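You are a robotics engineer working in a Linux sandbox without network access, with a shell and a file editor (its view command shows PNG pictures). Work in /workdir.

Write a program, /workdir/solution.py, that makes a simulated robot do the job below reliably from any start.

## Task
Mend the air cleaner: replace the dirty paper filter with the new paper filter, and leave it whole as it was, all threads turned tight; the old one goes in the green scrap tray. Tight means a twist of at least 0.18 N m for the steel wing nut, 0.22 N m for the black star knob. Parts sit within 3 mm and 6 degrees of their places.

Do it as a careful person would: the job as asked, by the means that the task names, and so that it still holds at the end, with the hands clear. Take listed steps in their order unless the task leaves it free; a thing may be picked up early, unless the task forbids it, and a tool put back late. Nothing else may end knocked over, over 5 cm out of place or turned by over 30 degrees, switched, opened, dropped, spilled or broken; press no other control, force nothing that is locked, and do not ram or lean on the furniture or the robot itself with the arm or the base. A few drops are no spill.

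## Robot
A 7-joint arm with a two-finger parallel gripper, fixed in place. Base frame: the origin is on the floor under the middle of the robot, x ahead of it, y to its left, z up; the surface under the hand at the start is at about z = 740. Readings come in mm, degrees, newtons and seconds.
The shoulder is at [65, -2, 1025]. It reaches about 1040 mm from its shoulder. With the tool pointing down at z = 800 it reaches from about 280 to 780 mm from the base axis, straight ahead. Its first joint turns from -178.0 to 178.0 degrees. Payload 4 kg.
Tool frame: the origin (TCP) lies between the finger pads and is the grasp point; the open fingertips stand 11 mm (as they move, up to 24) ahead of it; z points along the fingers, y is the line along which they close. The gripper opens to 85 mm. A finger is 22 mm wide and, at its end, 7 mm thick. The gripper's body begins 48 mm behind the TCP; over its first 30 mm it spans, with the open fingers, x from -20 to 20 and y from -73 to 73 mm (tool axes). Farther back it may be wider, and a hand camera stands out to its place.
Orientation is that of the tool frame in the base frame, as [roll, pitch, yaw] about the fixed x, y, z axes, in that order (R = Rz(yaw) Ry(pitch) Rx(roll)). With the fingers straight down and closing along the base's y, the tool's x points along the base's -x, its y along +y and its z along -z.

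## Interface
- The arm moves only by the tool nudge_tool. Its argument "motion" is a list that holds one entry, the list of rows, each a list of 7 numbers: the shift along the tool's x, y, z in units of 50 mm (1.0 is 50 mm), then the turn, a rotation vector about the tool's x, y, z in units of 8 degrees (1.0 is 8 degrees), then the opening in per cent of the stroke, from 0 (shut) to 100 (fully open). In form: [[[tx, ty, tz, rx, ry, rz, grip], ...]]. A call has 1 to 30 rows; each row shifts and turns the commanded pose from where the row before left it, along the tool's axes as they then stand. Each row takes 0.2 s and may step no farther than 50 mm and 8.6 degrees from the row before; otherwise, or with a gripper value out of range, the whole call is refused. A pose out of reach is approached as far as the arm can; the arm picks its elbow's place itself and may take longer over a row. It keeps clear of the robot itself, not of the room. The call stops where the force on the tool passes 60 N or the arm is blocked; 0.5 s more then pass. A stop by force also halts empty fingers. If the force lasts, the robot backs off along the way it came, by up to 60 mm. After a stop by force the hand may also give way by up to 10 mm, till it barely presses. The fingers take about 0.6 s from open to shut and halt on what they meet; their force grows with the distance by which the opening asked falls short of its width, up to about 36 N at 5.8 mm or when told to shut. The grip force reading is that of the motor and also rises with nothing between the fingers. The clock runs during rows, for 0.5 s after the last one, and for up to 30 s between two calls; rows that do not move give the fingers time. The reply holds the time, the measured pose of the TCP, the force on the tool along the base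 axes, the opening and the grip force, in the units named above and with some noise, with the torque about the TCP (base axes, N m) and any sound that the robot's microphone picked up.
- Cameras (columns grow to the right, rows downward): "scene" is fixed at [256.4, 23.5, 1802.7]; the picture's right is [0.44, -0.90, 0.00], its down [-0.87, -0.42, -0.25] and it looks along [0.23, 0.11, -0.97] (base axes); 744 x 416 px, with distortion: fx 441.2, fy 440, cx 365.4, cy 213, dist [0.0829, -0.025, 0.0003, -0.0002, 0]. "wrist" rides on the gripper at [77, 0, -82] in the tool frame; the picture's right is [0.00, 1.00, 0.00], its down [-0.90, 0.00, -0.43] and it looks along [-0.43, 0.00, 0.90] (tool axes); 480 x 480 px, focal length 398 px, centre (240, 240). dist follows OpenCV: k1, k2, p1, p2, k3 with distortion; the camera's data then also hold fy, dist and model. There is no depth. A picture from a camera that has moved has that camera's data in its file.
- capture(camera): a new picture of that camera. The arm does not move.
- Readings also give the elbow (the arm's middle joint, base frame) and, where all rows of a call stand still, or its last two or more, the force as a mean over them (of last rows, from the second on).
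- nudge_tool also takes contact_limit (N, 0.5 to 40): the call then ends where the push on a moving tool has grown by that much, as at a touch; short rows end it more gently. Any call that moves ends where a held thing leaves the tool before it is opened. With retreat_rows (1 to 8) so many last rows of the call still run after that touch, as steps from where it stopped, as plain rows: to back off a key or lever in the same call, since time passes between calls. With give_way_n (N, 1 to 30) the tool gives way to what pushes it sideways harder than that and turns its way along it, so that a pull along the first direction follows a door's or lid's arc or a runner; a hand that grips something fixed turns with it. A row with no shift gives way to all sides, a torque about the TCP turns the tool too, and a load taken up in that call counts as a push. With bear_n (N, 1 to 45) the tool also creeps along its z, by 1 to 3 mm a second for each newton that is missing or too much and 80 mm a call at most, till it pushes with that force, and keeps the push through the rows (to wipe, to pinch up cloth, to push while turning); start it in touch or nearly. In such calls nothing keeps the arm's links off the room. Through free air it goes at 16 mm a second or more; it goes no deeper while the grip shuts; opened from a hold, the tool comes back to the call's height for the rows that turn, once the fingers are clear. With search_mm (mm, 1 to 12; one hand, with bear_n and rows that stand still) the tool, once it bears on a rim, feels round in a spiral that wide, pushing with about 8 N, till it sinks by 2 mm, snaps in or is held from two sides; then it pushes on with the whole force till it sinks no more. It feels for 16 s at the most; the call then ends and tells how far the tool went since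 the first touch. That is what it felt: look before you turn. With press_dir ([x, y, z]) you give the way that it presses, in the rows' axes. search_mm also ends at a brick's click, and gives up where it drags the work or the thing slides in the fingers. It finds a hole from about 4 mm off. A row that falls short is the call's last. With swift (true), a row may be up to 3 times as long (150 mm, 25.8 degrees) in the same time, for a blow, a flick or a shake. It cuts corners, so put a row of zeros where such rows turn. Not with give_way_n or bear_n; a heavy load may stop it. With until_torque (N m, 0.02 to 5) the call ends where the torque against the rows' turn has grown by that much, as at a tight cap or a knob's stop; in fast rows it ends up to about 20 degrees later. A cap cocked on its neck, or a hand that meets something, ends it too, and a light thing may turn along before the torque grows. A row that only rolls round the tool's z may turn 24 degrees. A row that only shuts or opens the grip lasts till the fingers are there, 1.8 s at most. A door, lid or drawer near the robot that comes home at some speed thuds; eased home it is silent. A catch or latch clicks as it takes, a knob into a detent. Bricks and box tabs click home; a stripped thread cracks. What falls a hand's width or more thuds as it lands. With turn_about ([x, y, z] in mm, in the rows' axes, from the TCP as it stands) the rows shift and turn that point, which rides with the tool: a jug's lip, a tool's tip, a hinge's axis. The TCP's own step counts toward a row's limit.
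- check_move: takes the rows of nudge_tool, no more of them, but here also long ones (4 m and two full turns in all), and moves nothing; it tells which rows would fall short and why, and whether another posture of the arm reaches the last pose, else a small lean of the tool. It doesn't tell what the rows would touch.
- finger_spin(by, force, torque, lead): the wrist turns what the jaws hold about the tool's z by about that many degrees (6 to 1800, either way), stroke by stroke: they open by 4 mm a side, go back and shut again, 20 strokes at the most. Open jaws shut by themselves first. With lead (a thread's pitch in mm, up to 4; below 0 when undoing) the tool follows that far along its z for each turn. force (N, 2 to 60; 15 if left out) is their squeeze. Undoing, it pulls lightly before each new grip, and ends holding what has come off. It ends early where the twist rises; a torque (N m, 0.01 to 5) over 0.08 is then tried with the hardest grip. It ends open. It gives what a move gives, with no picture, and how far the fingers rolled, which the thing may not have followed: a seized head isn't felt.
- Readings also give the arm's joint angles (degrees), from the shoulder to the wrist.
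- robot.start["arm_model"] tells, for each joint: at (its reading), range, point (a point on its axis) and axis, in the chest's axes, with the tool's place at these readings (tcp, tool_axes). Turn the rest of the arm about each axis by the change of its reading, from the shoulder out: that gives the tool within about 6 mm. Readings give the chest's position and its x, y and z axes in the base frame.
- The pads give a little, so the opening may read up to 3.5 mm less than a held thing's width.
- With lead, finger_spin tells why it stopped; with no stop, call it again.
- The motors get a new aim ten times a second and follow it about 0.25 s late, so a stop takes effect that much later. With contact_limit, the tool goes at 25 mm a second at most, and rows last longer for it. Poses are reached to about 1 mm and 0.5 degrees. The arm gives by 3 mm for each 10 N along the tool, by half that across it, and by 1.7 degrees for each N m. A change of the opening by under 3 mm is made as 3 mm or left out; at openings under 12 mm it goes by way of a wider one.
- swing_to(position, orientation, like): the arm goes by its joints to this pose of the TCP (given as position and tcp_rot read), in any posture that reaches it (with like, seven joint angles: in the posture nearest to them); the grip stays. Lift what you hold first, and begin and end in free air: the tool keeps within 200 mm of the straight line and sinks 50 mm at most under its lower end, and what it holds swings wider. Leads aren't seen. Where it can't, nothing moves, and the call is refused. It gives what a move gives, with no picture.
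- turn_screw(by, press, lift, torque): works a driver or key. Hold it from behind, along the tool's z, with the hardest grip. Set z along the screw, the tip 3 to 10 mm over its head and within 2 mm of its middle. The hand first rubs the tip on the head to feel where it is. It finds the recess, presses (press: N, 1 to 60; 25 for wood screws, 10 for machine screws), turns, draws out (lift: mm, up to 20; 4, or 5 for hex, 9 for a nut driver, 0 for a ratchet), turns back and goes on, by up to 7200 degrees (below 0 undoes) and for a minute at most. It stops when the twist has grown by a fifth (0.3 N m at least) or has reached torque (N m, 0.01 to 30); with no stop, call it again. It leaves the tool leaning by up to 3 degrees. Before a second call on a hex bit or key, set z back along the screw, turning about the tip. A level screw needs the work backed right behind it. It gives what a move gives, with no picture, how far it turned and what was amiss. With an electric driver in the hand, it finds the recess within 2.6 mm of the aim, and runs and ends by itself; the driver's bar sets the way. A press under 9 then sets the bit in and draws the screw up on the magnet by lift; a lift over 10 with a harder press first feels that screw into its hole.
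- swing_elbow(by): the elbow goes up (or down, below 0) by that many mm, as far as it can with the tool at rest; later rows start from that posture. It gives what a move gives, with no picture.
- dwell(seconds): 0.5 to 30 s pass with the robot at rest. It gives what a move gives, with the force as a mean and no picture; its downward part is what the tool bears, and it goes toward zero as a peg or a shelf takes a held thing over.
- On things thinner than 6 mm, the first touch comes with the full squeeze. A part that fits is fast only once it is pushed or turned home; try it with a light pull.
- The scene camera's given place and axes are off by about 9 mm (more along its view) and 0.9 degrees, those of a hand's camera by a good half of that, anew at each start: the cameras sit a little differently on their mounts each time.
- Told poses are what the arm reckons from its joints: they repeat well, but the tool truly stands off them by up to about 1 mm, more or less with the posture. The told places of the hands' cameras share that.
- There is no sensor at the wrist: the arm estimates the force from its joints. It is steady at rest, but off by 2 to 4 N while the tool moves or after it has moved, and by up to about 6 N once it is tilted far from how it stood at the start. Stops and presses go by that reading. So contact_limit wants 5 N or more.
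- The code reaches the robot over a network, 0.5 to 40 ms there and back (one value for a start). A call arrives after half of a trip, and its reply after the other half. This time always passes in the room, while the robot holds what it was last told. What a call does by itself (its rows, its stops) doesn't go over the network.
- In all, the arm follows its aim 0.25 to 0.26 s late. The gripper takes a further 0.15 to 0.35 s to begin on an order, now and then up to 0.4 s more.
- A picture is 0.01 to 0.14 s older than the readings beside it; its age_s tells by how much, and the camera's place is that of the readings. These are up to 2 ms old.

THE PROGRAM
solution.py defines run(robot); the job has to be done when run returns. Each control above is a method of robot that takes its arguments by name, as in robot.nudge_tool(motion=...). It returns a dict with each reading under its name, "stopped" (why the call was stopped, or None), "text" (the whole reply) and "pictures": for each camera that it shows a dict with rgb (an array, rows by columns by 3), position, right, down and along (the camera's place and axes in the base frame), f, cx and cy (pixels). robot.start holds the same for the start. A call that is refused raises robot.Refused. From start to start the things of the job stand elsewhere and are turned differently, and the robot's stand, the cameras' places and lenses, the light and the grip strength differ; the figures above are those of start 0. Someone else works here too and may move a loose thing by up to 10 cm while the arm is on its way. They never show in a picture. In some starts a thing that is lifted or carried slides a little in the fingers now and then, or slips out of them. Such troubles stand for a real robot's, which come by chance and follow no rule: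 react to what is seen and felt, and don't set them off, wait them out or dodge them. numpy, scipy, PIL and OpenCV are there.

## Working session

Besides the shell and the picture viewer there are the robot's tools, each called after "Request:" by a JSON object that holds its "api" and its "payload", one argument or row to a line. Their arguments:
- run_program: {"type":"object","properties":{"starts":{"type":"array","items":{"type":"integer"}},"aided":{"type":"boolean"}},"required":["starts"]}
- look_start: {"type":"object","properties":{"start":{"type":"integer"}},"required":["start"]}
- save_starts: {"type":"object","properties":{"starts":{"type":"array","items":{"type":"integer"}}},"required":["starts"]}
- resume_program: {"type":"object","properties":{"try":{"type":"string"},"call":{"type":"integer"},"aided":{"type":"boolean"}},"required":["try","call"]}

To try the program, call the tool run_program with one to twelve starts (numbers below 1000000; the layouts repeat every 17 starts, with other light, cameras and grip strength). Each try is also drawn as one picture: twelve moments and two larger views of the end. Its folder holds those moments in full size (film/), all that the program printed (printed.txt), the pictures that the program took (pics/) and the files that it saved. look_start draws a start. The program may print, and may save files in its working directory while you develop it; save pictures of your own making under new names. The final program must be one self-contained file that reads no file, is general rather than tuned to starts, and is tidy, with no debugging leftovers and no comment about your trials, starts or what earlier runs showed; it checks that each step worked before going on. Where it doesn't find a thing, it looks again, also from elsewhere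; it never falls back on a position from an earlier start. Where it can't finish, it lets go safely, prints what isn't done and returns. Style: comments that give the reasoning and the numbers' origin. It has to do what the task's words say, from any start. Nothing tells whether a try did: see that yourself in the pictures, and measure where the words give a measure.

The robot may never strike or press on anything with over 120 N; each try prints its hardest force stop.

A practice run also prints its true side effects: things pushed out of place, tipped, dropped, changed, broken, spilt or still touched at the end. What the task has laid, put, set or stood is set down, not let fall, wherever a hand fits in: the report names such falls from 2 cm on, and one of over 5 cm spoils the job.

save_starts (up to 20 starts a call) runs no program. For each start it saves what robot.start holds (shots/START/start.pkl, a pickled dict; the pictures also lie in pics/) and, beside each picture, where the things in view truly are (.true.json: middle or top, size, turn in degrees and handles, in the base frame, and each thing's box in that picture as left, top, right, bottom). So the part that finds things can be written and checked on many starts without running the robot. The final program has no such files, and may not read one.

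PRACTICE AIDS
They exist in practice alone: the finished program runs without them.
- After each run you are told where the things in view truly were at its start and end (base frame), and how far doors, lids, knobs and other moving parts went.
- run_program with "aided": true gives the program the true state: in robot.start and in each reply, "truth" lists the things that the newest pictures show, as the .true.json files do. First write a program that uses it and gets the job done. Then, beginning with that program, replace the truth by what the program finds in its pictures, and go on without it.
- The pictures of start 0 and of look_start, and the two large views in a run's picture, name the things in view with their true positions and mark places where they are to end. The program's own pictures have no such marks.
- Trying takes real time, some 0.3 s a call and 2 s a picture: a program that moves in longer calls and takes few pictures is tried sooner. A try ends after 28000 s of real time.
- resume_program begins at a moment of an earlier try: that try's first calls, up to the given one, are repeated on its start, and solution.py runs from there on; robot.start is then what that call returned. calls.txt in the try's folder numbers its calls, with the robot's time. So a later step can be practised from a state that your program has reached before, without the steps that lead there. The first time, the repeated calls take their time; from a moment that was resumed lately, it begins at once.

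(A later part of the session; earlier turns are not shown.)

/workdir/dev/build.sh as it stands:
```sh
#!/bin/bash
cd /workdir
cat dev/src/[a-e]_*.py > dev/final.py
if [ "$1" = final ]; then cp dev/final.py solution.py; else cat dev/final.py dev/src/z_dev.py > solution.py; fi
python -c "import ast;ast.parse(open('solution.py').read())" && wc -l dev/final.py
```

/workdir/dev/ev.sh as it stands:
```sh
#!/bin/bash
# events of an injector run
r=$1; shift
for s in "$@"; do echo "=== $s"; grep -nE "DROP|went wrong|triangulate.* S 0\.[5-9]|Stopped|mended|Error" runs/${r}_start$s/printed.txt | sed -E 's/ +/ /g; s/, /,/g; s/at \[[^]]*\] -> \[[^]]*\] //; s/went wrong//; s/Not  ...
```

Request:
{"api": "run_program", "payload": {
  "starts": [2,4,6,7,8,9,10,13,15,16],
  "aided": true
}}

```text
start 2: the program ran to its end; ended at 1346 s after 758 calls; force stops 0; side effects: none; picture: runs/030_start2/film.png
truly, at the start (base frame, mm): new paper filter middle [624.0, 307.0, 768.0], turned -17.0 degrees; red filter cover middle [700.0, 210.0, 842.0], turned -90.0 degrees; black star knob middle [700.0, 210.0, 904.0], turned -90.0 degrees; scrap top [686.0, -22.0, 744.0], turned -101.0 degrees
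truly, at the end (base frame, mm): new paper filter middle [700.0, 210.0, 818.0], turned 3.0 degrees; yellow foam sleeve middle [700.0, 210.0, 820.0], turned -87.0 degrees; grey filter retainer middle [700.0, 210.0, 853.0], turned -95.0 degrees; red filter cover middle [509.0, 90.0, 792.0], turned -97.0 degrees; steel wing nut middle [700.0, 210.0, 874.0], turned 95.0 degrees; black star knob middle [550.0, 230.0, 750.0], turned -155.0 degrees; dirty paper filter middle [688.0, -20.0, 772.0], turned -109.0 degrees; green scrap tray middle [687.0, -22.0, 757.0], turned -101.0 degrees; air cleaner leaflet middle [978.0, 106.0, 873.0], turned -105.0 degrees
5, 202.1, 1005.4] y-266.9 p0 e [1.1, -5.9, 0.1] -0.6 F [2.1, 0.9, 0.1] Tz 0.11 w 47.7 0.1 j7 -104  n29 co=6.0 
  . [695.5, 202.1, 1004.9] y-266.9 p0 e [1.1, -5.9, -0.4] -0.6 F [2.3, 1.1, 0.1] Tz 0.14 w 47.7 0.0 j7 -104  n1 co=6.0 
  . [695.5, 202.1, 1004.9] y-266.9 p0 e [1.1, -5.9, -0.4] -0.6 F [2.5, 1.1, 0.4] Tz 0.15 w 84.8 0.1 j7 -104  n1 
Stopped: it went wrong too often. Not done: fit the wing nut; fit the cover; fit the star knob; see that the dirty filter is still in the tray.
                                                                                                                                                                                                                                                                                                                                                                                                                                                                                                                                                                                                                                                                                                                                                                                                                                                                                                                                                                                                                                                                                                                                                                                                                                                                                                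                                                                                                                                                                                                                                                                                                                                                                                                                                                                                                                                                                                                                                                                                                                                                                                
END 1345.7

start 4: the program ran to its end; ended at 1351 s after 747 calls; force stops 0; side effects: none; picture: runs/030_start4/film.png
truly, at the start (base frame, mm): new paper filter middle [603.0, 317.0, 768.0], turned -6.0 degrees; red filter cover middle [700.0, 160.0, 842.0], turned -90.0 degrees; black star knob middle [700.0, 160.0, 904.0], turned -90.0 degrees; scrap top [592.0, 6.0, 744.0], turned -116.0 degrees; green scrap tray middle [592.0, 6.0, 757.0], turned -116.0 degrees
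truly, at the end (base frame, mm): red filter cover middle [700.0, 160.0, 842.0], turned -90.0 degrees; black star knob middle [700.0, 160.0, 904.0], turned 37.0 degrees; dirty paper filter middle [591.0, 8.0, 772.0], turned -103.0 degrees; green scrap tray middle [592.0, 6.0, 757.0], turned -116.0 degrees
0.4] Tz -0.04 w 45.7 0.0 j7 -3  n5 
  > locate scrap tray t=1349
    #127 find TRAY [591.2, 6.8, 739.3] yaw 64.8 dtool [-2.09, -0.35, -0.01] dyaw 0.1 S 0.89 T [592.0, 6.0] z740.0 y-116.0 t0
  > locate dirty filter t=1349
    #128 find DIRTY [591.1, 7.7, 743.3] yaw 346.8 dtool [-0.02, 0.07, -0.0] dyaw -0.0 S 0.89 T [591.0, 8.0] z744.0 y-103.0 t0
. [571.4, 121.8, 1139.1] y-166.6 p-25 e [-0.8, 0.2, -0.2] -0.2 F [-0.8, 0.1, -0.8] Tz -0.18 w 45.7 0.2 j7 -4  n6 
The air cleaner is mended.
                                                                                                                                                                                                                                                                                                                                                                                                                                                                                                                                                                                                                                                                                                                                                                                                                                                                                                                                                                                                                                                                                                                                                                                                                                                                                                                                                                                                                                                                                                                                                                                                                                                                   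                                                                                                                                                                                                                                                                                                                                                                                                             
END 1350.5

start 6: the program ran to its end; ended at 1666 s after 931 calls; force stops 0; side effects: none; picture: runs/030_start6/film.png
truly, at the start (base frame, mm): new paper filter middle [682.0, 404.0, 768.0], turned -65.0 degrees; red filter cover middle [600.0, 210.0, 842.0], turned -90.0 degrees; black star knob middle [600.0, 210.0, 904.0], turned -90.0 degrees; scrap top [509.0, 1.0, 744.0], turned -78.0 degrees
truly, at the end (base frame, mm): red filter cover middle [600.0, 209.0, 842.0], turned -91.0 degrees; black star knob middle [600.0, 210.0, 904.0], turned 45.0 degrees; dirty paper filter middle [508.0, 2.0, 772.0], turned -111.0 degrees; green scrap tray middle [509.0, 1.0, 757.0], turned -78.0 degrees
-0.8, 0.8] Tz -0.04 w 45.5 0.0 j7 -1  n6 
  > locate scrap tray t=1664
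    #159 find TRAY [508.4, 0.7, 740.0] yaw 102.5 dtool [-0.33, 0.06, -0.0] dyaw -0.0 S 1.00 T [509.0, 1.0] z740.0 y-78.0 t0
  > locate dirty filter t=1664
    #160 find DIRTY [507.8, 0.9, 744.0] yaw 339.0 dtool [-0.16, 0.03, 0.0] dyaw -0.0 S 0.93 T [508.0, 2.0] z744.0 y-111.0 t0
. [572.3, 122.0, 1140.2] y-166.6 p-25 e [0.1, 0.4, 0.2] 0.2 F [1.2, -1.2, 0.6] Tz -0.03 w 45.5 0.1 j7 -2  n6 
The air cleaner is mended.
                                                                                                                                                                                                                                                                                                                                                                                                                                                                                                                                                                                                                                                                                                                                                                                                                                                                                                                                                                                                                                                                                                                                                                                                                                                                                                                                                                                                                                                                                                                                                                                                                                                                                                                                                                                                                                                                                                                                                                                                                                                               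                 
END 1666.2

start 7: the program ran to its end; ended at 1494 s after 842 calls; force stops 0; side effects: none; picture: runs/030_start7/film.png
truly, at the start (base frame, mm): new paper filter middle [377.0, 141.0, 768.0], turned 67.0 degrees; red filter cover middle [550.0, 110.0, 842.0], turned -90.0 degrees; black star knob middle [550.0, 110.0, 904.0], turned -90.0 degrees; scrap top [460.0, -127.0, 744.0], turned -116.0 degrees; green scrap tray middle [460.0, -127.0, 757.0], turned -116.0 degrees; yellow fuse middle [519.0, -407.0, 762.0], turned -90.0 degrees; yellow fuse middle [519.0, -449.0, 762.0], turned -90.0 degrees; blue fuse middle [581.0, -407.0, 762.0], turned -90.0 degrees; blue fuse middle [519.0, -491.0, 762.0], turned -90.0 degrees; green fuse middle [581.0, -449.0, 762.0], turned -90.0 degrees
truly, at the end (base frame, mm): red filter cover middle [550.0, 110.0, 842.0], turned -89.0 degrees; black star knob middle [550.0, 110.0, 904.0], turned 32.0 degrees; dirty paper filter middle [462.0, -127.0, 772.0], turned 84.0 degrees; scrap top [460.0, -127.0, 744.0], turned -116.0 degrees; air cleaner leaflet middle [826.0, 48.0, 873.0], turned -73.0 degrees
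[462.0, -127.0, 739.8] yaw 63.6 dtool [1.59, 0.45, -0.01] dyaw -0.0 S 1.00 T [460.0, -127.0] z740.0 y-116.0 t0
  > locate dirty filter t=1488
    #157 find DIRTY [462.5, -126.4, 743.8] yaw 357.6 dtool [0.03, 0.08, -0.0] dyaw -0.0 S 0.90 T [462.0, -127.0] z744.0 y84.0 t0
swung [-17.4, 20.0, 0.3, 98.5, -0.2, 61.5, 0.5] 1491.4 [-0.2, 0.5, 0.0] None
. [572.1, 122.4, 1139.6] y-166.6 p-25 e [-0.1, 0.7, -0.2] -0.0 F [-1.4, 0.0, -0.8] Tz 0.04 w 45.6 0.0 j7 -3  n9 
The air cleaner is mended.
                                                                                                                                                                                                                                                                                                                                                                                                                                                                                                                                                                                                                                                                                                                                                                                                                                                                                                                                                                                                                                                                                                                                                                                                                                                                                                                                                                                                                                                                                                                                                                                                                                                                                                                                                                                                                                                                                                                                                                                        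                                                                                        
END 1494.0

start 8: the program ran to its end; ended at 1400 s after 868 calls; force stops 0; side effects: none; picture: runs/030_start8/film.png
truly, at the start (base frame, mm): new paper filter middle [419.0, 166.0, 768.0], turned 119.0 degrees; red filter cover middle [550.0, 110.0, 842.0], turned -90.0 degrees; black star knob middle [550.0, 110.0, 904.0], turned -90.0 degrees; scrap top [476.0, -75.0, 744.0], turned -57.0 degrees
truly, at the end (base frame, mm): red filter cover middle [549.0, 110.0, 842.0], turned -89.0 degrees; black star knob middle [550.0, 110.0, 904.0], turned 38.0 degrees; dirty paper filter middle [481.0, -67.0, 772.0], turned -112.0 degrees; air cleaner leaflet middle [854.0, 84.0, 873.0], turned -71.0 degrees; green scrap tray middle [476.0, -75.0, 757.0], turned -57.0 degrees
Tz 0.23 w 45.6 0.1 j7 1  n5 
  > locate scrap tray t=1398
    #128 find TRAY [476.2, -72.9, 739.4] yaw 125.1 dtool [-0.3, -0.03, -0.0] dyaw -0.0 S 1.00 T [476.0, -75.0] z740.0 y-57.0 t0
  > locate dirty filter t=1398
    #129 find DIRTY [480.3, -68.0, 743.4] yaw 338.2 dtool [-0.34, 1.51, -0.01] dyaw -0.0 S 0.77 T [481.0, -67.0] z744.0 y-112.0 t0
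. [571.8, 122.1, 1139.1] y-166.7 p-25 e [-0.4, 0.5, -0.3] 0.1 F [-2.5, -0.2, -3.2] Tz 0.07 w 45.6 0.0 j7 -2  n8 
The air cleaner is mended.
                                                                                                                                                                                                                                                                                                                                                                                                                                                                                                                                                                                                                                                                                                                                                                                                                                                                                                                                                                                                                                                                                                                                                                                                                                                                                                                                                                                                                                                                                                                                                                                                                                                                                                                                                                                                                                                                                                                                                                                                                                                                                
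END 1400.0

start 9: the program ran to its end; ended at 1334 s after 752 calls; force stops 0; side effects: none; picture: runs/030_start9/film.png
truly, at the start (base frame, mm): new paper filter middle [494.0, 152.0, 768.0], turned 42.0 degrees; red filter cover middle [600.0, 110.0, 842.0], turned -90.0 degrees; black star knob middle [600.0, 110.0, 904.0], turned -90.0 degrees; scrap top [573.0, -100.0, 744.0], turned -126.0 degrees; green scrap tray middle [573.0, -100.0, 757.0], turned -126.0 degrees; yellow fuse middle [569.0, -407.0, 762.0], turned -90.0 degrees
truly, at the end (base frame, mm): red filter cover middle [600.0, 111.0, 842.0], turned -90.0 degrees; black star knob middle [600.0, 110.0, 904.0], turned 28.0 degrees; dirty paper filter middle [573.0, -99.0, 772.0], turned -113.0 degrees; scrap top [573.0, -100.0, 744.0], turned -126.0 degrees; air cleaner leaflet middle [867.0, 201.0, 873.0], turned -111.0 degrees; green scrap tray middle [573.0, -100.0, 757.0], turned -126.0 degrees
.4] Tz 0.0 w 45.6 0.1 j7 -1  n6 
  > locate scrap tray t=1331
    #136 find TRAY [574.8, -99.0, 740.4] yaw 53.9 dtool [0.47, 0.4, -0.0] dyaw -0.0 S 1.00 T [573.0, -100.0] z740.0 y-126.0 t0
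  > locate dirty filter t=1331
    #137 find DIRTY [573.7, -98.0, 744.4] yaw 337.7 dtool [0.47, 0.26, -0.0] dyaw -0.0 S 0.83 T [573.0, -99.0] z744.0 y-113.0 t0
. [572.1, 121.8, 1140.5] y-166.6 p-25 e [-0.1, 0.2, 0.1] 0.0 F [0.4, -0.2, -1.9] Tz -0.02 w 45.6 0.0 j7 -3  n8 
The air cleaner is mended.
                                                                                                                                                                                                                                                                                                                                                                                                                                                                                                                                                                                                                                                                                                                                                                                                                                                                                                                                                                                                                                                                                                                                                                                                                                                                                                                                                                                                                                                                                                                                                                                                                                                                                                                                                                                                                                                                                                                                                                                                                                                                                
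END 1333.6

start 10: the program ran to its end; ended at 2556 s after 970 calls; force stops 0; side effects: none; picture: runs/030_start10/film.png
truly, at the start (base frame, mm): new paper filter middle [793.0, 211.0, 768.0], turned 3.0 degrees; red filter cover middle [650.0, 210.0, 842.0], turned -90.0 degrees; black star knob middle [650.0, 210.0, 904.0], turned -90.0 degrees; scrap top [723.0, 41.0, 744.0], turned -96.0 degrees
truly, at the end (base frame, mm): new paper filter middle [650.0, 210.0, 818.0], turned -5.0 degrees; yellow foam sleeve middle [650.0, 210.0, 820.0], turned -85.0 degrees; grey filter retainer middle [650.0, 210.0, 852.0], turned -89.0 degrees; red filter cover middle [459.0, 143.0, 775.0], turned -140.0 degrees; steel wing nut middle [650.0, 210.0, 867.0], turned 65.0 degrees; black star knob middle [520.0, 280.0, 750.0], turned -89.0 degrees; dirty paper filter middle [723.0, 43.0, 772.0], turned -105.0 degrees; green scrap tray middle [723.0, 41.0, 757.0], turned -96.0 degrees
40.0 n1 
  . [469.7, 130.3, 901.3] y-230.4 p35 e [-0.3, 0.3, 0.4] 0.0 F [1.6, 0.7, 0.5] Tz -0.06 w 85.1 0.1 j7 -41  n30 co=6.0 
  . [469.7, 129.9, 1004.9] y-230.4 p35 e [-0.3, -0.1, 0.2] 0.0 F [0.7, 0.9, -0.5] Tz 0.1 w 85.1 0.0 j7 -47  n26 co=6.0 
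  . [469.7, 129.9, 1004.5] y-230.4 p35 e [-0.3, -0.1, -0.2] 0.1 F [0.9, 0.9, -0.6] Tz 0.11 w 85.1 0.0 j7 -47  n1 
Stopped: it went wrong too often. Not done: fit the cover; fit the star knob; see that the dirty filter is still in the tray.
                                                                                                                                                                                                                                                                                                                                                                                                                                                                                                                                                                                                                                                                                                                                                                                                                                                                                                                                                                                                                                                                                                                                                                                                                                                                                                                                                                                                                                                                                                                                                                                                                                                                                                                                                                                                                                                                                                                                                                                                                                                                                
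END 2556.3

start 13: the program ran to its end; ended at 1511 s after 885 calls; force stops 0; side effects: none; picture: runs/030_start13/film.png
truly, at the start (base frame, mm): new paper filter middle [475.0, 248.0, 768.0], turned 72.0 degrees; red filter cover middle [550.0, 110.0, 842.0], turned -90.0 degrees; black star knob middle [550.0, 110.0, 904.0], turned -90.0 degrees; scrap top [555.0, -81.0, 744.0], turned -80.0 degrees
truly, at the end (base frame, mm): red filter cover middle [550.0, 110.0, 842.0], turned -89.0 degrees; black star knob middle [550.0, 110.0, 904.0], turned 32.0 degrees; dirty paper filter middle [557.0, -78.0, 772.0], turned -112.0 degrees; green scrap tray middle [555.0, -81.0, 757.0], turned -80.0 degrees
1] Tz -0.01 w 46.0 0.2 j7 -1  n5 
  > locate scrap tray t=1508
    #139 find TRAY [555.3, -79.5, 739.7] yaw 99.3 dtool [0.14, 0.53, -0.0] dyaw -0.0 S 1.00 T [555.0, -81.0] z740.0 y-80.0 t0
  > locate dirty filter t=1508
    #140 find DIRTY [556.8, -77.1, 743.7] yaw 338.4 dtool [0.17, 0.1, -0.0] dyaw -0.0 S 0.84 T [557.0, -78.0] z744.0 y-112.0 t0
. [572.5, 121.6, 1139.4] y-166.6 p-25 e [0.3, -0.0, -0.3] -0.2 F [1.0, 1.2, -0.3] Tz -0.15 w 46.0 0.0 j7 -3  n7 
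The air cleaner is mended.
                                                                                                                                                                                                                                                                                                                                                                                                                                                                                                                                                                                                                                                                                                                                                                                                                                                                                                                                                                                                                                                                                                                                                                                                                                                                                                                                                                                                                                                                                                                                                                                                                                                                                                                                                                                                                                                                                                                                                                                                                                                                                
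END 1510.7

start 15: the program ran to its end; ended at 1747 s after 1002 calls; force stops 0; side effects: none; picture: runs/030_start15/film.png
truly, at the start (base frame, mm): new paper filter middle [448.0, 150.0, 768.0], turned 39.0 degrees; red filter cover middle [600.0, 110.0, 842.0], turned -90.0 degrees; black star knob middle [600.0, 110.0, 904.0], turned -90.0 degrees; scrap top [567.0, -201.0, 744.0], turned -100.0 degrees
truly, at the end (base frame, mm): red filter cover middle [600.0, 109.0, 842.0], turned -91.0 degrees; black star knob middle [600.0, 110.0, 904.0], turned 148.0 degrees; dirty paper filter middle [569.0, -199.0, 772.0], turned -124.0 degrees; scrap top [567.0, -201.0, 744.0], turned -100.0 degrees; air cleaner leaflet middle [872.0, 86.0, 873.0], turned -107.0 degrees
-0.04 w 45.5 0.0 j7 0  n8 
  > locate scrap tray t=1745
    #159 find TRAY [569.0, -200.1, 739.5] yaw 79.4 dtool [-0.2, 0.48, -0.0] dyaw -0.0 S 1.00 T [567.0, -201.0] z740.0 y-100.0 t0
  > locate dirty filter t=1745
    #160 find DIRTY [570.4, -198.8, 743.5] yaw 327.1 dtool [-0.3, 0.04, 0.0] dyaw -0.0 S 0.82 T [569.0, -199.0] z744.0 y-124.0 t0
. [572.0, 121.6, 1140.1] y-166.6 p-25 e [-0.2, -0.0, 0.6] -0.2 F [-1.3, -0.4, -0.9] Tz 0.12 w 45.5 0.0 j7 -4  n10 
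The air cleaner is mended.
                                                                                                                                                                                                                                                                                                                                                                                                                                                                                                                                                                                                                                                                                                                                                                                                                                                                                                                                                                                                                                                                                                                                                                                                                                                                                                                                                                                                                                                                                                                                                                                                                                                                                                                                                                                                                                                                                                                                                                                                                                                                                
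END 1747.3

start 16: the program ran to its end; ended at 1912 s after 1057 calls; force stops 0; side effects: none; picture: runs/030_start16/film.png
truly, at the start (base frame, mm): new paper filter middle [535.0, 309.0, 768.0], turned 57.0 degrees; red filter cover middle [650.0, 110.0, 842.0], turned -90.0 degrees; black star knob middle [650.0, 110.0, 904.0], turned -90.0 degrees; scrap top [687.0, -207.0, 744.0], turned -110.0 degrees
truly, at the end (base frame, mm): red filter cover middle [650.0, 110.0, 842.0], turned -90.0 degrees; black star knob middle [650.0, 110.0, 904.0], turned -27.0 degrees; dirty paper filter middle [684.0, -206.0, 772.0], turned -122.0 degrees
z 0.16 w 45.6 0.1 j7 0  n8 
  > locate scrap tray t=1908
    #187 find TRAY [687.7, -207.5, 739.5] yaw 70.8 dtool [0.29, 1.04, -0.0] dyaw -0.1 S 1.00 T [688.0, -208.0] z740.0 y-110.0 t0
  > locate dirty filter t=1908
    #188 find DIRTY [683.8, -206.1, 743.5] yaw 331.3 dtool [0.55, 0.31, -0.0] dyaw -0.0 S 0.88 T [684.0, -206.0] z744.0 y-122.0 t0
. [572.6, 121.3, 1139.1] y-166.7 p-25 e [0.4, -0.3, -0.4] -0.0 F [1.2, 0.4, -0.2] Tz 0.07 w 45.6 0.1 j7 -3  n10 
The air cleaner is mended.
                                                                                                                                                                                                                                                                                                                                                                                                                                                                                                                                                                                                                                                                                                                                                                                                                                                                                                                                                                                                                                                                                                                                                                                                                                                              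                                                                                                                                                                                                                                                                                                                                                                                                                                                                                                                                                                                                                                                                                                                                                                                                                  
END 1911.5
```

```bash
cd /workdir; dev/build.sh final; dev/ev.sh 030 2 10; for s in 4 6 7 8 9 13 15 16; do echo "== $s: $(grep -hE 'fake slide|went wrong' runs/030_start$s/printed.txt | sed -E 's/ *DROP fake slide//; s/To .* went wrong: /!/' | cut -c1-42 | tr '\n' ';')"; done
```

```text
1678 dev/final.py
=== 2
569:DROP fake slide new filter 4
647:DROP fake slide retainer 9
684:DROP fake slide wing nut -6
731:To fit the wing nut : it slipped from the fingers.
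750: #87 triangulate NUT mid [700.7,209.8,874.6] lean 1 way -167 S 0.71 11s T [700.0,210.0] z866.0 y95.0 t0
762:To fit the wing nut : something was in the hand's way.
776: #92 triangulate NUT mid [700.8,209.9,874.9] lean 3 way -90 S 0.69 12s T [700.0,210.0] z866.0 y95.0 t0
788:To fit the wing nut : something was in the hand's way.
802: #97 triangulate NUT mid [700.7,209.8,874.1] lean 1 way 173 S 0.71 20s T [700.0,210.0] z866.0 y95.0 t0
814:To fit the wing nut : something was in the hand's way.
828: #102 triangulate NUT mid [700.7,210.0,874.1] lean 2 way -175 S 0.66 11s T [700.0,210.0] z866.0 y95.0 t0
840:To fit the wing nut : something was in the hand's way.
855: #107 triangulate NUT mid [700.8,209.9,874.6] lean 2 way 159 S 0.75 14s T [700.0,210.0] z866.0 y95.0 t0
867:To fit the wing nut : something was in the hand's way.
881: #112 triangulate NUT mid [700.6,209.9,874.1] lean 2 way -162 S 0.75 11s T [700.0,210.0] z866.0 y95.0 t0
893:To fit the wing nut : something was in the hand's way.
907: #117 triangulate NUT mid [700.8,209.9,874.5] lean 1 way -161 S 0.74 11s T [700.0,210.0] z866.0 y95.0 t0
919:To fit the wing nut : something was in the hand's way.
933: #122 triangulate NUT mid [700.7,209.9,874.2] lean 1 way -169 S 0.72 12s T [700.0,210.0] z866.0 y95.0 t0
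945:To fit the wing nut : something was in the hand's way.
959: #127 triangulate NUT mid [700.9,209.9,875.0] lean 3 way -84 S 0.69 14s T [700.0,210.0] z866.0 y95.0 t0
971:To fit the wing nut : something was in the hand's way.
985: #132 triangulate NUT mid [700.7,209.8,874.4] lean 2 way 176 S 0.73 14s T [700.0,210.0] z866.0 y95.0 t0
997:To fit the wing nut : something was in the hand's way.
1011: #137 triangulate NUT mid [700.9,209.9,874.5] lean 2 way 159 S 0.75 14s T [700.0,210.0] z866.0 y95.0 t0
1023:To fit the wing nut : something was in the hand's way.
1030:Stopped: it  too often. 
=== 10
224:DROP cover [490.6,143.3,994.1] [([498.0,168.0,792.0],740.0,0)]
226:To take off the cover : it slipped from the fingers.
242: #27 triangulate COVER mid [497.7,168.1,791.8] lean 0 way -18 S 0.85 25s T [498.0,168.0] z740.0 y-90.0 t0
571:DROP fake slide new filter 6.5
640:DROP fake slide retainer 4
677:DROP fake slide wing nut 6.5
839:To fit the cover : it slipped from the fingers.
855: #105 triangulate COVER mid [549.1,119.1,775.4] lean 90 way -47 S 0.86 28s T [549.0,119.0] z725.0 y-137.0 t90
865:To fit the cover : the hand has no place in reach for the cover.
894: #110 triangulate COVER mid [461.6,143.6,775.6] lean 90 way -48 S 0.88 26s T [462.0,143.0] z725.0 y-137.0 t90
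903:To fit the cover : the hand has no place in reach for the cover.
932: #115 triangulate COVER mid [450.4,135.0,774.8] lean 90 way -48 S 0.84 30s T [451.0,135.0] z725.0 y-137.0 t90
941:To fit the cover : the hand has no place in reach for the cover.
970: #120 triangulate COVER mid [458.2,142.3,774.9] lean 90 way -48 S 0.86 26s T [459.0,142.0] z725.0 y-137.0 t90
979:To fit the cover : the hand has no place in reach for the cover.
1008: #125 triangulate COVER mid [459.1,142.2,774.8] lean 90 way -48 S 0.84 23s T [459.0,142.0] z725.0 y-137.0 t90
1017:To fit the cover : the hand has no place in reach for the cover.
1046: #130 triangulate COVER mid [458.2,142.9,774.5] lean 90 way -49 S 0.84 22s T [458.0,143.0] z725.0 y-138.0 t90
1055:To fit the cover : the hand has no place in reach for the cover.
1084: #135 triangulate COVER mid [458.5,142.5,774.5] lean 90 way -49 S 0.86 25s T [459.0,142.0] z725.0 y-138.0 t90
1093:To fit the cover : the hand has no place in reach for the cover.
1122: #140 triangulate COVER mid [458.5,142.3,774.5] lean 90 way -49 S 0.86 24s T [459.0,142.0] z725.0 y-138.0 t90
1131:To fit the cover : the hand has no place in reach for the cover.
1160: #145 triangulate COVER mid [458.8,142.7,774.5] lean 90 way -50 S 0.85 23s T [459.0,143.0] z725.0 y-139.0 t90
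1169:To fit the cover : the hand has no place in reach for the cover.
1198: #150 triangulate COVER mid [458.8,142.5,774.4] lean 90 way -50 S 0.85 21s T [459.0,142.0] z725.0 y-139.0 t90
1208:To fit the cover : the hand has no place in reach for the cover.
1237: #155 triangulate COVER mid [459.3,141.8,775.0] lean 90 way -50 S 0.84 20s T [460.0,142.0] z725.0 y-140.0 t90
1246:To fit the cover : the hand has no place in reach for the cover.
1266:Stopped: it  too often. 
== 4: !it slipped from the fingers.; new filter 4; retainer 9; wing nut 6.5; cover 6.5; star knob 6.5;
== 6:  new filter 4; retainer 6.5; wing nut 6.5;!it slipped from the fingers.;!it slipped from the fingers.; cover 6.5; star knob -6;!the star knob is stuck on the stud.;
== 7: !it slipped from the fingers.;!it slipped from the fingers.;!it slipped from the fingers.; new filter 6.5; retainer 6.5; wing nut 6.5; cover 6.5;!it slipped from the fingers.;
== 8:  new filter 9; retainer -6;!the retainer is stuck on the stud.; wing nut 4; cover 6.5; star knob 9;
== 9: !it slipped from the fingers.; new filter 9;!it slipped from the fingers.; retainer 6.5; wing nut 6.5; cover 9; star knob 6.5;
== 13:  new filter 4; retainer 9;!it slipped from the fingers.; wing nut -6;!it slipped from the fingers.; cover 6.5; star knob 9;
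== 15: !it slipped from the fingers.;!it slipped from the fingers.; new filter 6.5; retainer 4; wing nut -6;!the wing nut is stuck on the stud.; cover 9; star knob -6;!the star knob is stuck on the stud.;
== 16: !it slipped from the fingers.; new filter 9; retainer -6;!the retainer is stuck on the stud.;!it slipped from the fingers.; wing nut 9; cover 6.5;!it slipped from the fingers.;!it slipped from the fingers.;!the star knob could not be picked up.;!it slipped from the fingers.; star knob 6.5;
```

```bash
cd /workdir; ls; wc -l dev/src/*; sed -n 684,790p runs/030_start2/printed.txt | cut -c1-220
```

```text
dev
pics
runs
shots
solution.py
start0
  551 dev/src/a_vision.py
   59 dev/src/b_parts.py
  220 dev/src/c_arm.py
  131 dev/src/d_bench.py
  717 dev/src/e_job.py
  101 dev/src/z_dev.py
 1779 total
DROP fake slide wing nut -6
  > slide 126.5 t=800
    . [700.2, 210.3, 941.4] y-6.8 p0 e [-0.3, 0.2, 0.2] -0.1 F [0.4, 0.3, -0.8] Tz 0.04 w 36.8 35.2 j7 147 H[0.3, 0.7, 18.4] t0 y86.0 n1 
    . [700.7, 209.7, 898.0] y-6.8 p0 e [0.2, -0.4, 0.7] -0.1 F [-1.3, 0.1, 0.9] Tz 0.01 w 36.8 36.0 j7 145 H[0.8, 0.2, 19.0] t0 y86.0 n30 co=6.0 
    . [700.2, 209.5, 893.4] y-6.8 p0 e [-0.3, -0.6, 0.0] -0.1 F [-0.7, -0.2, 3.4] Tz -0.02 w 36.8 35.9 j7 145 H[0.3, 0.5, 19.4] t0 y86.0 n7 co=6.0 STOP in row 5: the force on the tool changed by as much as was aske
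    . [700.4, 209.7, 897.2] y-6.8 p0 e [-0.1, -0.4, 0.3] -0.1 F [0.3, 1.1, 2.9] Tz -0.16 w 36.8 35.5 j7 145 H[0.5, 0.2, 19.2] t0 y86.0 n1 
    . [700.4, 209.7, 897.0] y-6.8 p0 e [-0.1, -0.4, 0.1] -0.1 F [2.0, 1.2, 1.4] Tz 0.03 w 36.8 36.4 j7 145 H[0.5, 0.2, 19.0] t0 y86.0 n1 
    . [700.0, 209.5, 893.5] y-6.8 p0 e [-0.5, -0.6, -0.0] -0.1 F [1.3, 0.9, 1.5] Tz 0.08 w 36.8 35.6 j7 145 H[0.1, 0.5, 19.5] t0 y86.0 n7 co=6.0 STOP in row 7: the force on the tool changed by as much as was aske
    . [701.0, 210.8, 897.1] y-6.8 p0 e [0.5, 0.7, 0.1] -0.1 F [0.1, 0.4, 1.2] Tz -0.03 w 36.8 36.0 j7 145 H[0.1, 0.2, 19.1] t0 y86.0 n1 
    . [700.8, 210.5, 897.0] y-6.8 p0 e [-0.3, 0.4, -0.0] -0.1 F [0.2, 0.3, 1.4] Tz -0.04 w 36.8 35.7 j7 145 H[-0.1, 0.5, 19.0] t0 y86.0 n1 
    . [700.2, 209.7, 894.0] y-6.8 p0 e [-0.9, -0.4, -0.0] -0.1 F [-1.0, -0.8, 1.4] Tz 0.13 w 36.8 35.5 j7 145 H[0.3, 0.3, 20.0] t0 y86.0 n7 co=6.0 STOP in row 6: the force on the tool changed by as much as was aske
    . [702.0, 210.0, 900.3] y-6.8 p0 e [0.9, -0.1, 2.8] -0.1 F [-2.4, 0.5, 2.1] Tz -0.05 w 36.8 35.5 j7 145 H[0.1, -0.0, 19.3] t0 y86.0 n1 
    . [699.5, 210.3, 898.0] y-6.8 p0 e [-0.4, 0.2, 0.5] -0.1 F [0.9, 0.4, 0.2] Tz -0.08 w 36.8 35.7 j7 145 H[0.6, 0.6, 19.0] t0 y86.0 n1 
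    . [700.1, 209.5, 894.9] y-6.8 p0 e [0.2, -0.6, -0.0] -0.1 F [1.8, 0.5, 1.3] Tz -0.06 w 36.8 36.0 j7 145 H[0.2, 0.4, 20.9] t0 y85.0 n7 co=6.0 STOP in row 6: the force on the tool changed by as much as was aske
    . [700.2, 210.1, 897.7] y-6.8 p0 e [0.3, 0.0, -0.7] -0.1 F [0.9, 0.4, -1.6] Tz -0.1 w 36.8 35.8 j7 145 H[0.2, -0.2, 20.7] t0 y85.0 n1 
    . [700.9, 211.1, 898.2] y-6.8 p0 e [0.4, 0.4, -0.2] -0.1 F [1.5, 0.8, -0.1] Tz -0.05 w 36.8 36.0 j7 145 H[-0.1, -0.1, 20.2] t0 y85.0 n1 
    . [700.5, 209.5, 895.3] y-6.8 p0 e [0.0, -1.2, -0.0] -0.2 F [2.3, -1.7, 2.4] Tz 0.01 w 36.8 35.8 j7 145 H[0.6, 0.3, 21.3] t0 y86.0 n8 co=6.0 STOP in row 5: the force on the tool changed by as much as was aske
    . [700.3, 209.8, 896.1] y-6.8 p0 e [-0.2, -0.9, -2.7] -0.1 F [0.9, -1.5, 1.9] Tz -0.08 w 36.8 35.8 j7 145 H[0.3, 0.1, 21.1] t0 y86.0 n1 
    . [700.6, 210.2, 898.6] y-6.8 p0 e [0.1, 0.7, -0.2] -0.1 F [0.7, -0.5, 0.3] Tz -0.06 w 36.8 35.8 j7 145 H[0.7, 0.7, 21.6] t0 y86.0 n1 
    . [700.5, 209.7, 895.6] y-6.8 p0 e [-0.0, 0.2, 0.0] -0.1 F [0.9, 0.0, 1.0] Tz 0.08 w 36.8 35.9 j7 145 H[0.6, 0.2, 21.6] t0 y86.0 n8 co=6.0 STOP in row 7: the force on the tool changed by as much as was aske
    . [700.5, 209.7, 898.9] y-6.8 p0 e [-0.0, 0.2, -0.2] -0.1 F [0.0, -0.3, -0.1] Tz 0.0 w 36.8 35.7 j7 145 H[0.6, 0.2, 20.9] t0 y86.0 n1 
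    . [700.3, 210.6, 898.9] y-6.8 p0 e [-0.6, 0.0, -0.2] -0.1 F [0.2, -0.4, -0.6] Tz 0.04 w 36.8 35.1 j7 145 H[0.4, 0.3, 20.9] t0 y86.0 n1 
    . [700.7, 210.1, 895.5] y-6.8 p0 e [-0.2, -0.5, -0.0] -0.1 F [1.7, -0.1, 1.1] Tz -0.01 w 36.8 35.6 j7 145 H[0.7, -0.2, 20.5] t1 y85.0 n9 co=6.0 STOP in row 6: the force on the tool changed by as much as was aske
    . [700.5, 211.0, 899.0] y-6.8 p0 e [-0.4, 0.4, -0.0] 0.0 F [-0.3, 1.0, 1.4] Tz -0.11 w 36.8 36.0 j7 145 H[0.6, -0.1, 21.0] t1 y85.0 n1 
    . [699.8, 209.3, 898.9] y-6.8 p0 e [-0.2, -0.4, -0.1] -0.1 F [0.5, 1.5, 0.7] Tz -0.13 w 36.8 36.0 j7 145 H[0.9, 0.6, 20.9] t1 y85.0 n1 
    . [700.8, 209.3, 895.7] y-6.8 p0 e [0.8, -0.4, -0.0] -0.1 F [-1.0, 0.9, 1.8] Tz -0.03 w 36.8 36.2 j7 145 H[0.9, 0.6, 20.7] t1 y85.0 n8 co=6.0 STOP in row 7: the force on the tool changed by as much as was aske
    . [700.2, 210.0, 899.2] y-6.8 p0 e [0.2, 0.3, -0.0] -0.1 F [0.2, 0.8, 2.1] Tz -0.07 w 36.8 36.1 j7 145 H[0.3, -0.1, 21.2] t1 y85.0 n1 
    . [700.1, 211.1, 899.1] y-6.8 p0 e [0.1, 0.5, -0.1] -0.1 F [-0.2, -0.8, 1.2] Tz 0.01 w 36.8 35.8 j7 145 H[1.2, -0.3, 21.1] t1 y85.0 n1 
    . [700.3, 209.4, 897.8] y-6.8 p0 e [0.3, -1.2, -0.0] -0.2 F [0.2, -0.1, 1.2] Tz -0.09 w 37.2 35.6 j7 145 H[0.5, 0.7, 22.8] t3 y81.0 n9 co=6.0 STOP in row 3: the force on the tool changed by as much as was aske
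    . [700.2, 210.6, 900.6] y-6.8 p0 e [0.2, 0.0, -0.7] -0.2 F [2.1, -1.8, -0.5] Tz -0.09 w 37.2 35.7 j7 145 H[1.3, 0.2, 22.6] t4 y81.0 n1 
    . [700.4, 209.6, 900.7] y-6.8 p0 e [-0.5, -0.0, -0.6] -0.2 F [1.9, -1.0, 0.0] Tz -0.07 w 37.2 36.1 j7 145 H[0.5, 0.3, 22.7] t4 y81.0 n1 
    . [700.4, 209.3, 898.6] y-6.8 p0 e [-0.5, -0.3, -0.0] -0.2 F [1.6, -0.4, 0.3] Tz -0.04 w 37.2 36.0 j7 145 H[0.5, 0.6, 22.6] t3 y81.0 n10 co=6.0 STOP in row 3: the force on the tool changed by as much as was aske
    . [700.5, 209.3, 902.0] y-6.8 p0 e [-0.4, -0.3, -0.1] -0.2 F [0.8, -1.4, -0.6] Tz -0.08 w 37.2 35.8 j7 145 H[0.6, 0.6, 23.0] t3 y81.0 n1 
    . [701.3, 209.7, 902.0] y-6.8 p0 e [-0.4, -0.4, -0.1] -0.2 F [-0.5, -1.7, -0.3] Tz -0.06 w 37.2 36.5 j7 146 H[0.4, 0.2, 23.0] t3 y81.0 n1 
    . [701.7, 209.4, 898.8] y-6.8 p0 e [0.0, -0.7, -0.0] -0.2 F [-0.1, -1.9, 0.9] Tz 0.1 w 37.2 35.6 j7 145 H[1.8, 0.3, 24.8] t0 y85.0 n11 co=6.0 STOP in row 7: the force on the tool changed by as much as was aske
    . [701.8, 209.8, 901.6] y-6.8 p0 e [0.1, -0.3, -0.7] -0.2 F [-1.5, -2.7, -0.7] Tz 0.06 w 37.2 35.8 j7 145 H[1.9, -0.1, 24.6] t0 y85.0 n1 
    . [700.2, 209.8, 902.3] y-6.8 p0 e [0.9, -0.2, -0.0] -0.2 F [2.5, 0.8, -0.1] Tz -0.01 w 37.2 35.6 j7 145 H[1.3, -0.0, 24.3] t0 y85.0 n1 
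    . [700.8, 209.6, 899.4] y-6.8 p0 e [1.5, -0.4, -0.0] -0.2 F [3.5, 2.0, 2.2] Tz 0.1 w 36.8 36.0 j7 145 H[1.0, 0.2, 25.4] t0 y85.0 n11 co=6.0 STOP in row 6: the force on the tool changed by as much as was aske
    . [700.3, 209.7, 902.0] y-6.8 p0 e [1.0, -0.3, -0.9] -0.2 F [0.8, 0.2, 2.7] Tz -0.01 w 36.8 35.6 j7 145 H[1.5, 0.1, 25.0] t0 y85.0 n1 
    . [700.4, 211.0, 902.8] y-6.8 p0 e [-0.0, -0.3, -0.1] -0.2 F [0.9, -1.7, 2.1] Tz 0.03 w 36.8 35.7 j7 145 H[1.4, -0.2, 24.8] t0 y85.0 n1 
    . [700.5, 210.3, 901.5] y-6.8 p0 e [0.1, -1.0, -0.0] -0.2 F [1.3, -2.7, 0.3] Tz -0.01 w 36.8 35.8 j7 145 H[0.5, -0.4, 26.5] t2 y83.0 n11 co=6.0 STOP in row 7: the force on the tool changed by as much as was aske
    . [699.9, 211.5, 904.1] y-6.8 p0 e [-0.5, 0.2, -0.9] -0.1 F [0.7, -0.8, -1.6] Tz -0.06 w 36.8 36.3 j7 145 H[0.9, -0.7, 26.1] t2 y83.0 n1 
    . [700.6, 209.2, 904.6] y-6.8 p0 e [0.2, 0.3, -0.4] -0.2 F [1.0, 0.5, -0.2] Tz -0.11 w 36.8 35.7 j7 146 H[0.6, -0.4, 26.6] t2 y83.0 n1 
    . [700.8, 209.3, 901.1] y-6.8 p0 e [0.4, 0.4, 0.0] -0.2 F [-0.2, 0.8, -0.1] Tz 0.05 w 36.8 35.8 j7 146 H[0.9, 0.6, 26.1] t1 y83.0 n12 co=6.0 STOP in row 5: the force on the tool changed by as much as was aske
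    . [700.0, 208.9, 905.4] y-6.8 p0 e [-0.4, 0.0, 0.8] -0.2 F [-0.4, -0.1, -0.8] Tz -0.02 w 36.8 36.1 j7 146 H[0.1, 0.0, 26.4] t1 y83.0 n1 
    . [701.5, 210.7, 905.6] y-6.8 p0 e [0.2, -0.2, 1.0] -0.2 F [1.0, -1.5, -0.8] Tz 0.02 w 36.8 35.5 j7 146 H[0.6, 0.2, 26.6] t1 y83.0 n1 
    . [703.6, 203.5, 908.8] y-6.8 p0 e [2.3, -7.4, -0.0] -0.5 F [-1.4, -6.8, 7.1] Tz 0.19 w 17.6 35.8 j7 146 H[4.8, 7.3, 31.7] t12 y96.0 n12 co=6.0 STOP in row 3: the force on the tool changed by as much as was aske
To fit the wing nut went wrong: it slipped from the fingers.
> recover wing nut t=853
  > unload t=853
    . [703.6, 203.5, 908.8] y-6.8 p0 e [2.3, -7.4, -0.0] -0.5 F [-1.5, -8.1, 7.1] Tz 0.19 w 17.6 35.8 j7 146 H[4.8, 7.4, 31.7] t12 y96.0 n1 
    . [703.6, 203.7, 908.8] y-6.8 p0 e [2.3, -7.2, -0.0] -0.5 F [0.7, 0.6, 0.8] Tz 0.13 w 17.6 35.5 j7 146 H[4.8, 7.4, 31.6] t12 y96.0 n28 co=6.0 STOP in row 5: the force on the tool changed by as much as was aske
    . [703.6, 203.7, 908.9] y-6.8 p0 e [2.3, -7.2, -0.0] -0.5 F [0.9, 1.0, 0.9] Tz 0.12 w 17.6 35.6 j7 146 H[4.8, 7.4, 31.7] t12 y96.0 n30 co=6.0 STOP in row 4: the force on the tool changed by as much as was aske
    . [703.6, 203.7, 908.9] y-6.8 p0 e [2.3, -7.2, -0.0] -0.5 F [1.1, 1.2, 0.7] Tz 0.13 w 17.6 35.8 j7 146 H[4.8, 7.4, 31.7] t12 y96.0 n1 
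    . [703.5, 203.7, 908.7] y-6.8 p0 e [2.2, -7.2, -0.2] -0.4 F [1.2, 2.5, 1.2] Tz 0.09 w 84.8 0.1 j7 146 H[4.4, 6.2, 34.6] t0 y95.0 n1 
    . [695.6, 203.0, 1004.7] y-6.8 p0 e [1.3, -5.6, -0.6] -0.4 F [-0.5, 0.5, -0.2] Tz -0.01 w 84.8 0.1 j7 151  n25 co=6.0 
    . [695.7, 202.8, 1004.9] y-6.8 p0 e [1.4, -5.8, -0.4] -0.4 F [-0.5, 0.6, -0.2] Tz 0.0 w 84.8 0.0 j7 151  n1 co=6.0 
    . [695.7, 202.8, 1004.9] y-6.8 p0 e [1.4, -5.8, -0.4] -0.4 F [-0.4, 0.7, -0.2] Tz -0.01 w 84.8 0.0 j7 151  n1 
  > hunt wing nut  t=866
    . [695.7, 202.8, 1004.9] y-6.8 p0 e [1.5, -5.8, -0.4] -0.4 F [-0.5, 0.7, -0.2] Tz -0.01 w 84.8 0.1 j7 151  n1 
    . [702.4, 203.9, 960.4] y-161.8 p0 e [1.9, -6.2, -0.5] -0.4 F [0.8, 0.5, 1.7] Tz 0.08 w 84.8 0.1 j7 -3  n20 
    . [702.4, 203.9, 960.7] y-161.8 p0 e [1.9, -6.2, -0.2] -0.4 F [0.8, 0.0, 1.3] Tz 0.08 w 84.8 0.0 j7 -3  n1 
    . [702.2, 203.7, 960.3] y-26.8 p0 e [1.7, -6.4, -0.6] -0.5 F [1.3, 0.4, 1.0] Tz -0.06 w 84.8 0.1 j7 128  n17 
    . [702.1, 204.0, 960.0] y-116.8 p0 e [1.6, -6.1, -0.9] -0.5 F [-0.2, 0.4, 1.1] Tz 0.06 w 84.8 0.0 j7 41  n12 
    . [702.8, 203.9, 960.8] y-206.8 p0 e [2.3, -6.2, -0.1] -0.5 F [-0.1, 1.3, 1.8] Tz -0.02 w 84.8 0.1 j7 -46  n12 
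    . [701.9, 203.7, 961.4] y-296.8 p0 e [1.4, -6.4, 0.5] -0.4 F [1.8, 1.1, 1.2] Tz -0.13 w 84.8 0.2 j7 -134  n12 
    #87 triangulate NUT at [700.5, 210.1, 740.3] -> [700.8, 209.9, 866.5] mid [700.7, 209.8, 874.6] lean 1 way -167 S 0.71 11s T [700.0, 210.0] z866.0 y95.0 t0
> install wing nut t=884
  > grip_on_stud wing nut t=884
    . [701.9, 203.6, 960.9] y-296.8 p0 e [1.4, -6.5, -0.0] -0.3 F [1.8, 1.0, 1.1] Tz -0.15 w 47.7 0.0 j7 -134  n1 
    > sight wing nut t=895
      . [702.6, 203.2, 932.5] y-296.8 p0 e [2.1, -6.9, -0.4] -0.3 F [1.2, 0.3, 1.5] Tz -0.01 w 47.7 0.1 j7 -134  n2 
      . [702.5, 203.3, 932.8] y-296.8 p0 e [2.0, -6.8, -0.1] -0.3 F [1.0, 0.6, 1.4] Tz 0.01 w 47.7 0.2 j7 -134  n1 
      #91 find NUT [700.7, 210.1, 866.3] yaw 93.1 dtool [-0.14, -0.14, 0.18] dyaw 0.3 S 0.74 T [700.0, 210.0] z866.0 y95.0 t0
    < sight 126.04
    . [702.8, 202.6, 913.5] y-266.9 p0 e [2.3, -7.5, -0.9] -0.5 F [1.7, 0.7, 1.9] Tz 0.11 w 47.7 0.1 j7 -106  n4 
    . [702.6, 202.8, 892.1] y-266.9 p0 e [2.1, -7.3, -0.5] -0.7 F [0.8, 0.1, 3.3] Tz 0.07 w 47.7 0.0 j7 -106  n8 co=6.0 
    . [702.6, 202.8, 892.6] y-266.9 p0 e [2.1, -7.3, -0.0] -0.6 F [0.9, 0.1, 3.4] Tz 0.06 w 47.7 0.1 j7 -106  n1 co=6.0 
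To fit the wing nut went wrong: something was in the hand's way.
> recover wing nut t=901
  > unload t=901
    . [702.6, 202.9, 892.6] y-266.9 p0 e [2.1, -7.2, -0.0] -0.6 F [0.6, 0.0, 3.3] Tz 0.06 w 47.7 0.0 j7 -106  n1 
    . [702.6, 202.8, 892.5] y-266.9 p0 e [2.1, -7.3, -0.1] -0.6 F [0.9, 0.1, 3.4] Tz 0.07 w 47.7 0.1 j7 -106  n1 
    . [696.6, 202.0, 1004.5] y-266.9 p0 e [2.2, -6.1, -0.8] -0.6 F [0.4, 1.0, -1.6] Tz -0.12 w 47.7 0.0 j7 -105  n29 co=6.0 
    . [696.5, 202.0, 1004.7] y-266.9 p0 e [2.1, -6.1, -0.6] -0.6 F [0.5, 1.0, -1.4] Tz -0.12 w 47.7 0.0 j7 -105  n1 co=6.0 
    . [696.5, 202.0, 1004.7] y-266.9 p0 e [2.1, -6.1, -0.6] -0.6 F [0.4, 0.8, -1.4] Tz -0.11 w 84.8 0.1 j7 -105  n1 
  > hunt wing nut  t=911
    . [702.6, 202.9, 961.0] y-161.8 p0 e [2.1, -7.1, 0.1] -0.6 F [0.9, 0.9, 2.1] Tz 0.02 w 84.8 0.0 j7 -3  n14 
    . [702.4, 202.9, 960.0] y-26.8 p0 e [1.9, -7.1, -0.9] -0.3 F [-1.1, -0.1, 2.0] Tz -0.14 w 84.8 0.1 j7 128  n17 
    . [702.5, 203.0, 961.1] y-116.8 p0 e [2.0, -7.0, 0.2] -0.6 F [1.2, 2.1, 1.2] Tz -0.09 w 84.8 0.1 j7 41  n12 
    . [702.8, 203.4, 960.8] y-206.8 p0 e [2.3, -6.6, -0.1] -0.4 F [-0.4, 1.1, 0.6] Tz -0.09 w 84.8 0.0 j7 -46  n12 
    . [702.5, 203.2, 960.6] y-296.8 p0 e [2.0, -6.8, -0.3] -0.7 F [0.0, 0.1, 1.6] Tz 0.02 w 84.8 0.1 j7 -134  n12 
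    #92 triangulate NUT at [700.5, 210.1, 740.3] -> [700.8, 210.3, 866.8] mid [700.8, 209.9, 874.9] lean 3 way -90 S 0.69 12s T [700.0, 210.0] z866.0 y95.0 t0
> install wing nut t=927
  > grip_on_stud wing nut t=927
    . [702.6, 203.1, 960.7] y-296.8 p0 e [2.1, -6.9, -0.2] -0.5 F [0.2, 0.3, 1.6] Tz 0.01 w 47.7 0.0 j7 -134  n1 
    > sight wing nut t=938
      . [703.0, 203.2, 932.6] y-296.8 p0 e [2.5, -6.9, -0.3] -0.5 F [1.6, -0.3, 1.6] Tz 0.08 w 47.7 0.0 j7 -134  n2 
      . [702.9, 203.1, 932.4] y-296.8 p0 e [2.5, -7.0, -0.5] -0.5 F [1.6, -0.4, 1.6] Tz 0.08 w 47.7 0.1 j7 -134  n1 
      #96 find NUT [700.4, 209.6, 867.1] yaw 93.0 dtool [0.48, -0.2, -0.27] dyaw 1.2 S 0.70 T [700.0, 210.0] z866.0 y95.0 t0
    < sight 126.81
    . [702.7, 202.6, 914.5] y-267.0 p0 e [2.3, -7.5, -0.7] -0.2 F [-0.2, 0.8, 3.2] Tz 0.1 w 47.7 0.2 j7 -105  n4 
    . [702.5, 202.6, 893.3] y-267.0 p0 e [2.1, -7.5, -0.1] -0.3 F [1.3, 1.1, 0.1] Tz 0.13 w 47.7 0.1 j7 -105  n8 co=6.0 
    . [702.6, 202.3, 893.3] y-267.0 p0 e [2.2, -7.8, -0.1] -0.3 F [1.3, 1.1, 0.0] Tz 0.14 w 47.7 0.0 j7 -105  n1 co=6.0 
To fit the wing nut went wrong: something was in the hand's way.
> recover wing nut t=944
  > unload t=944
```

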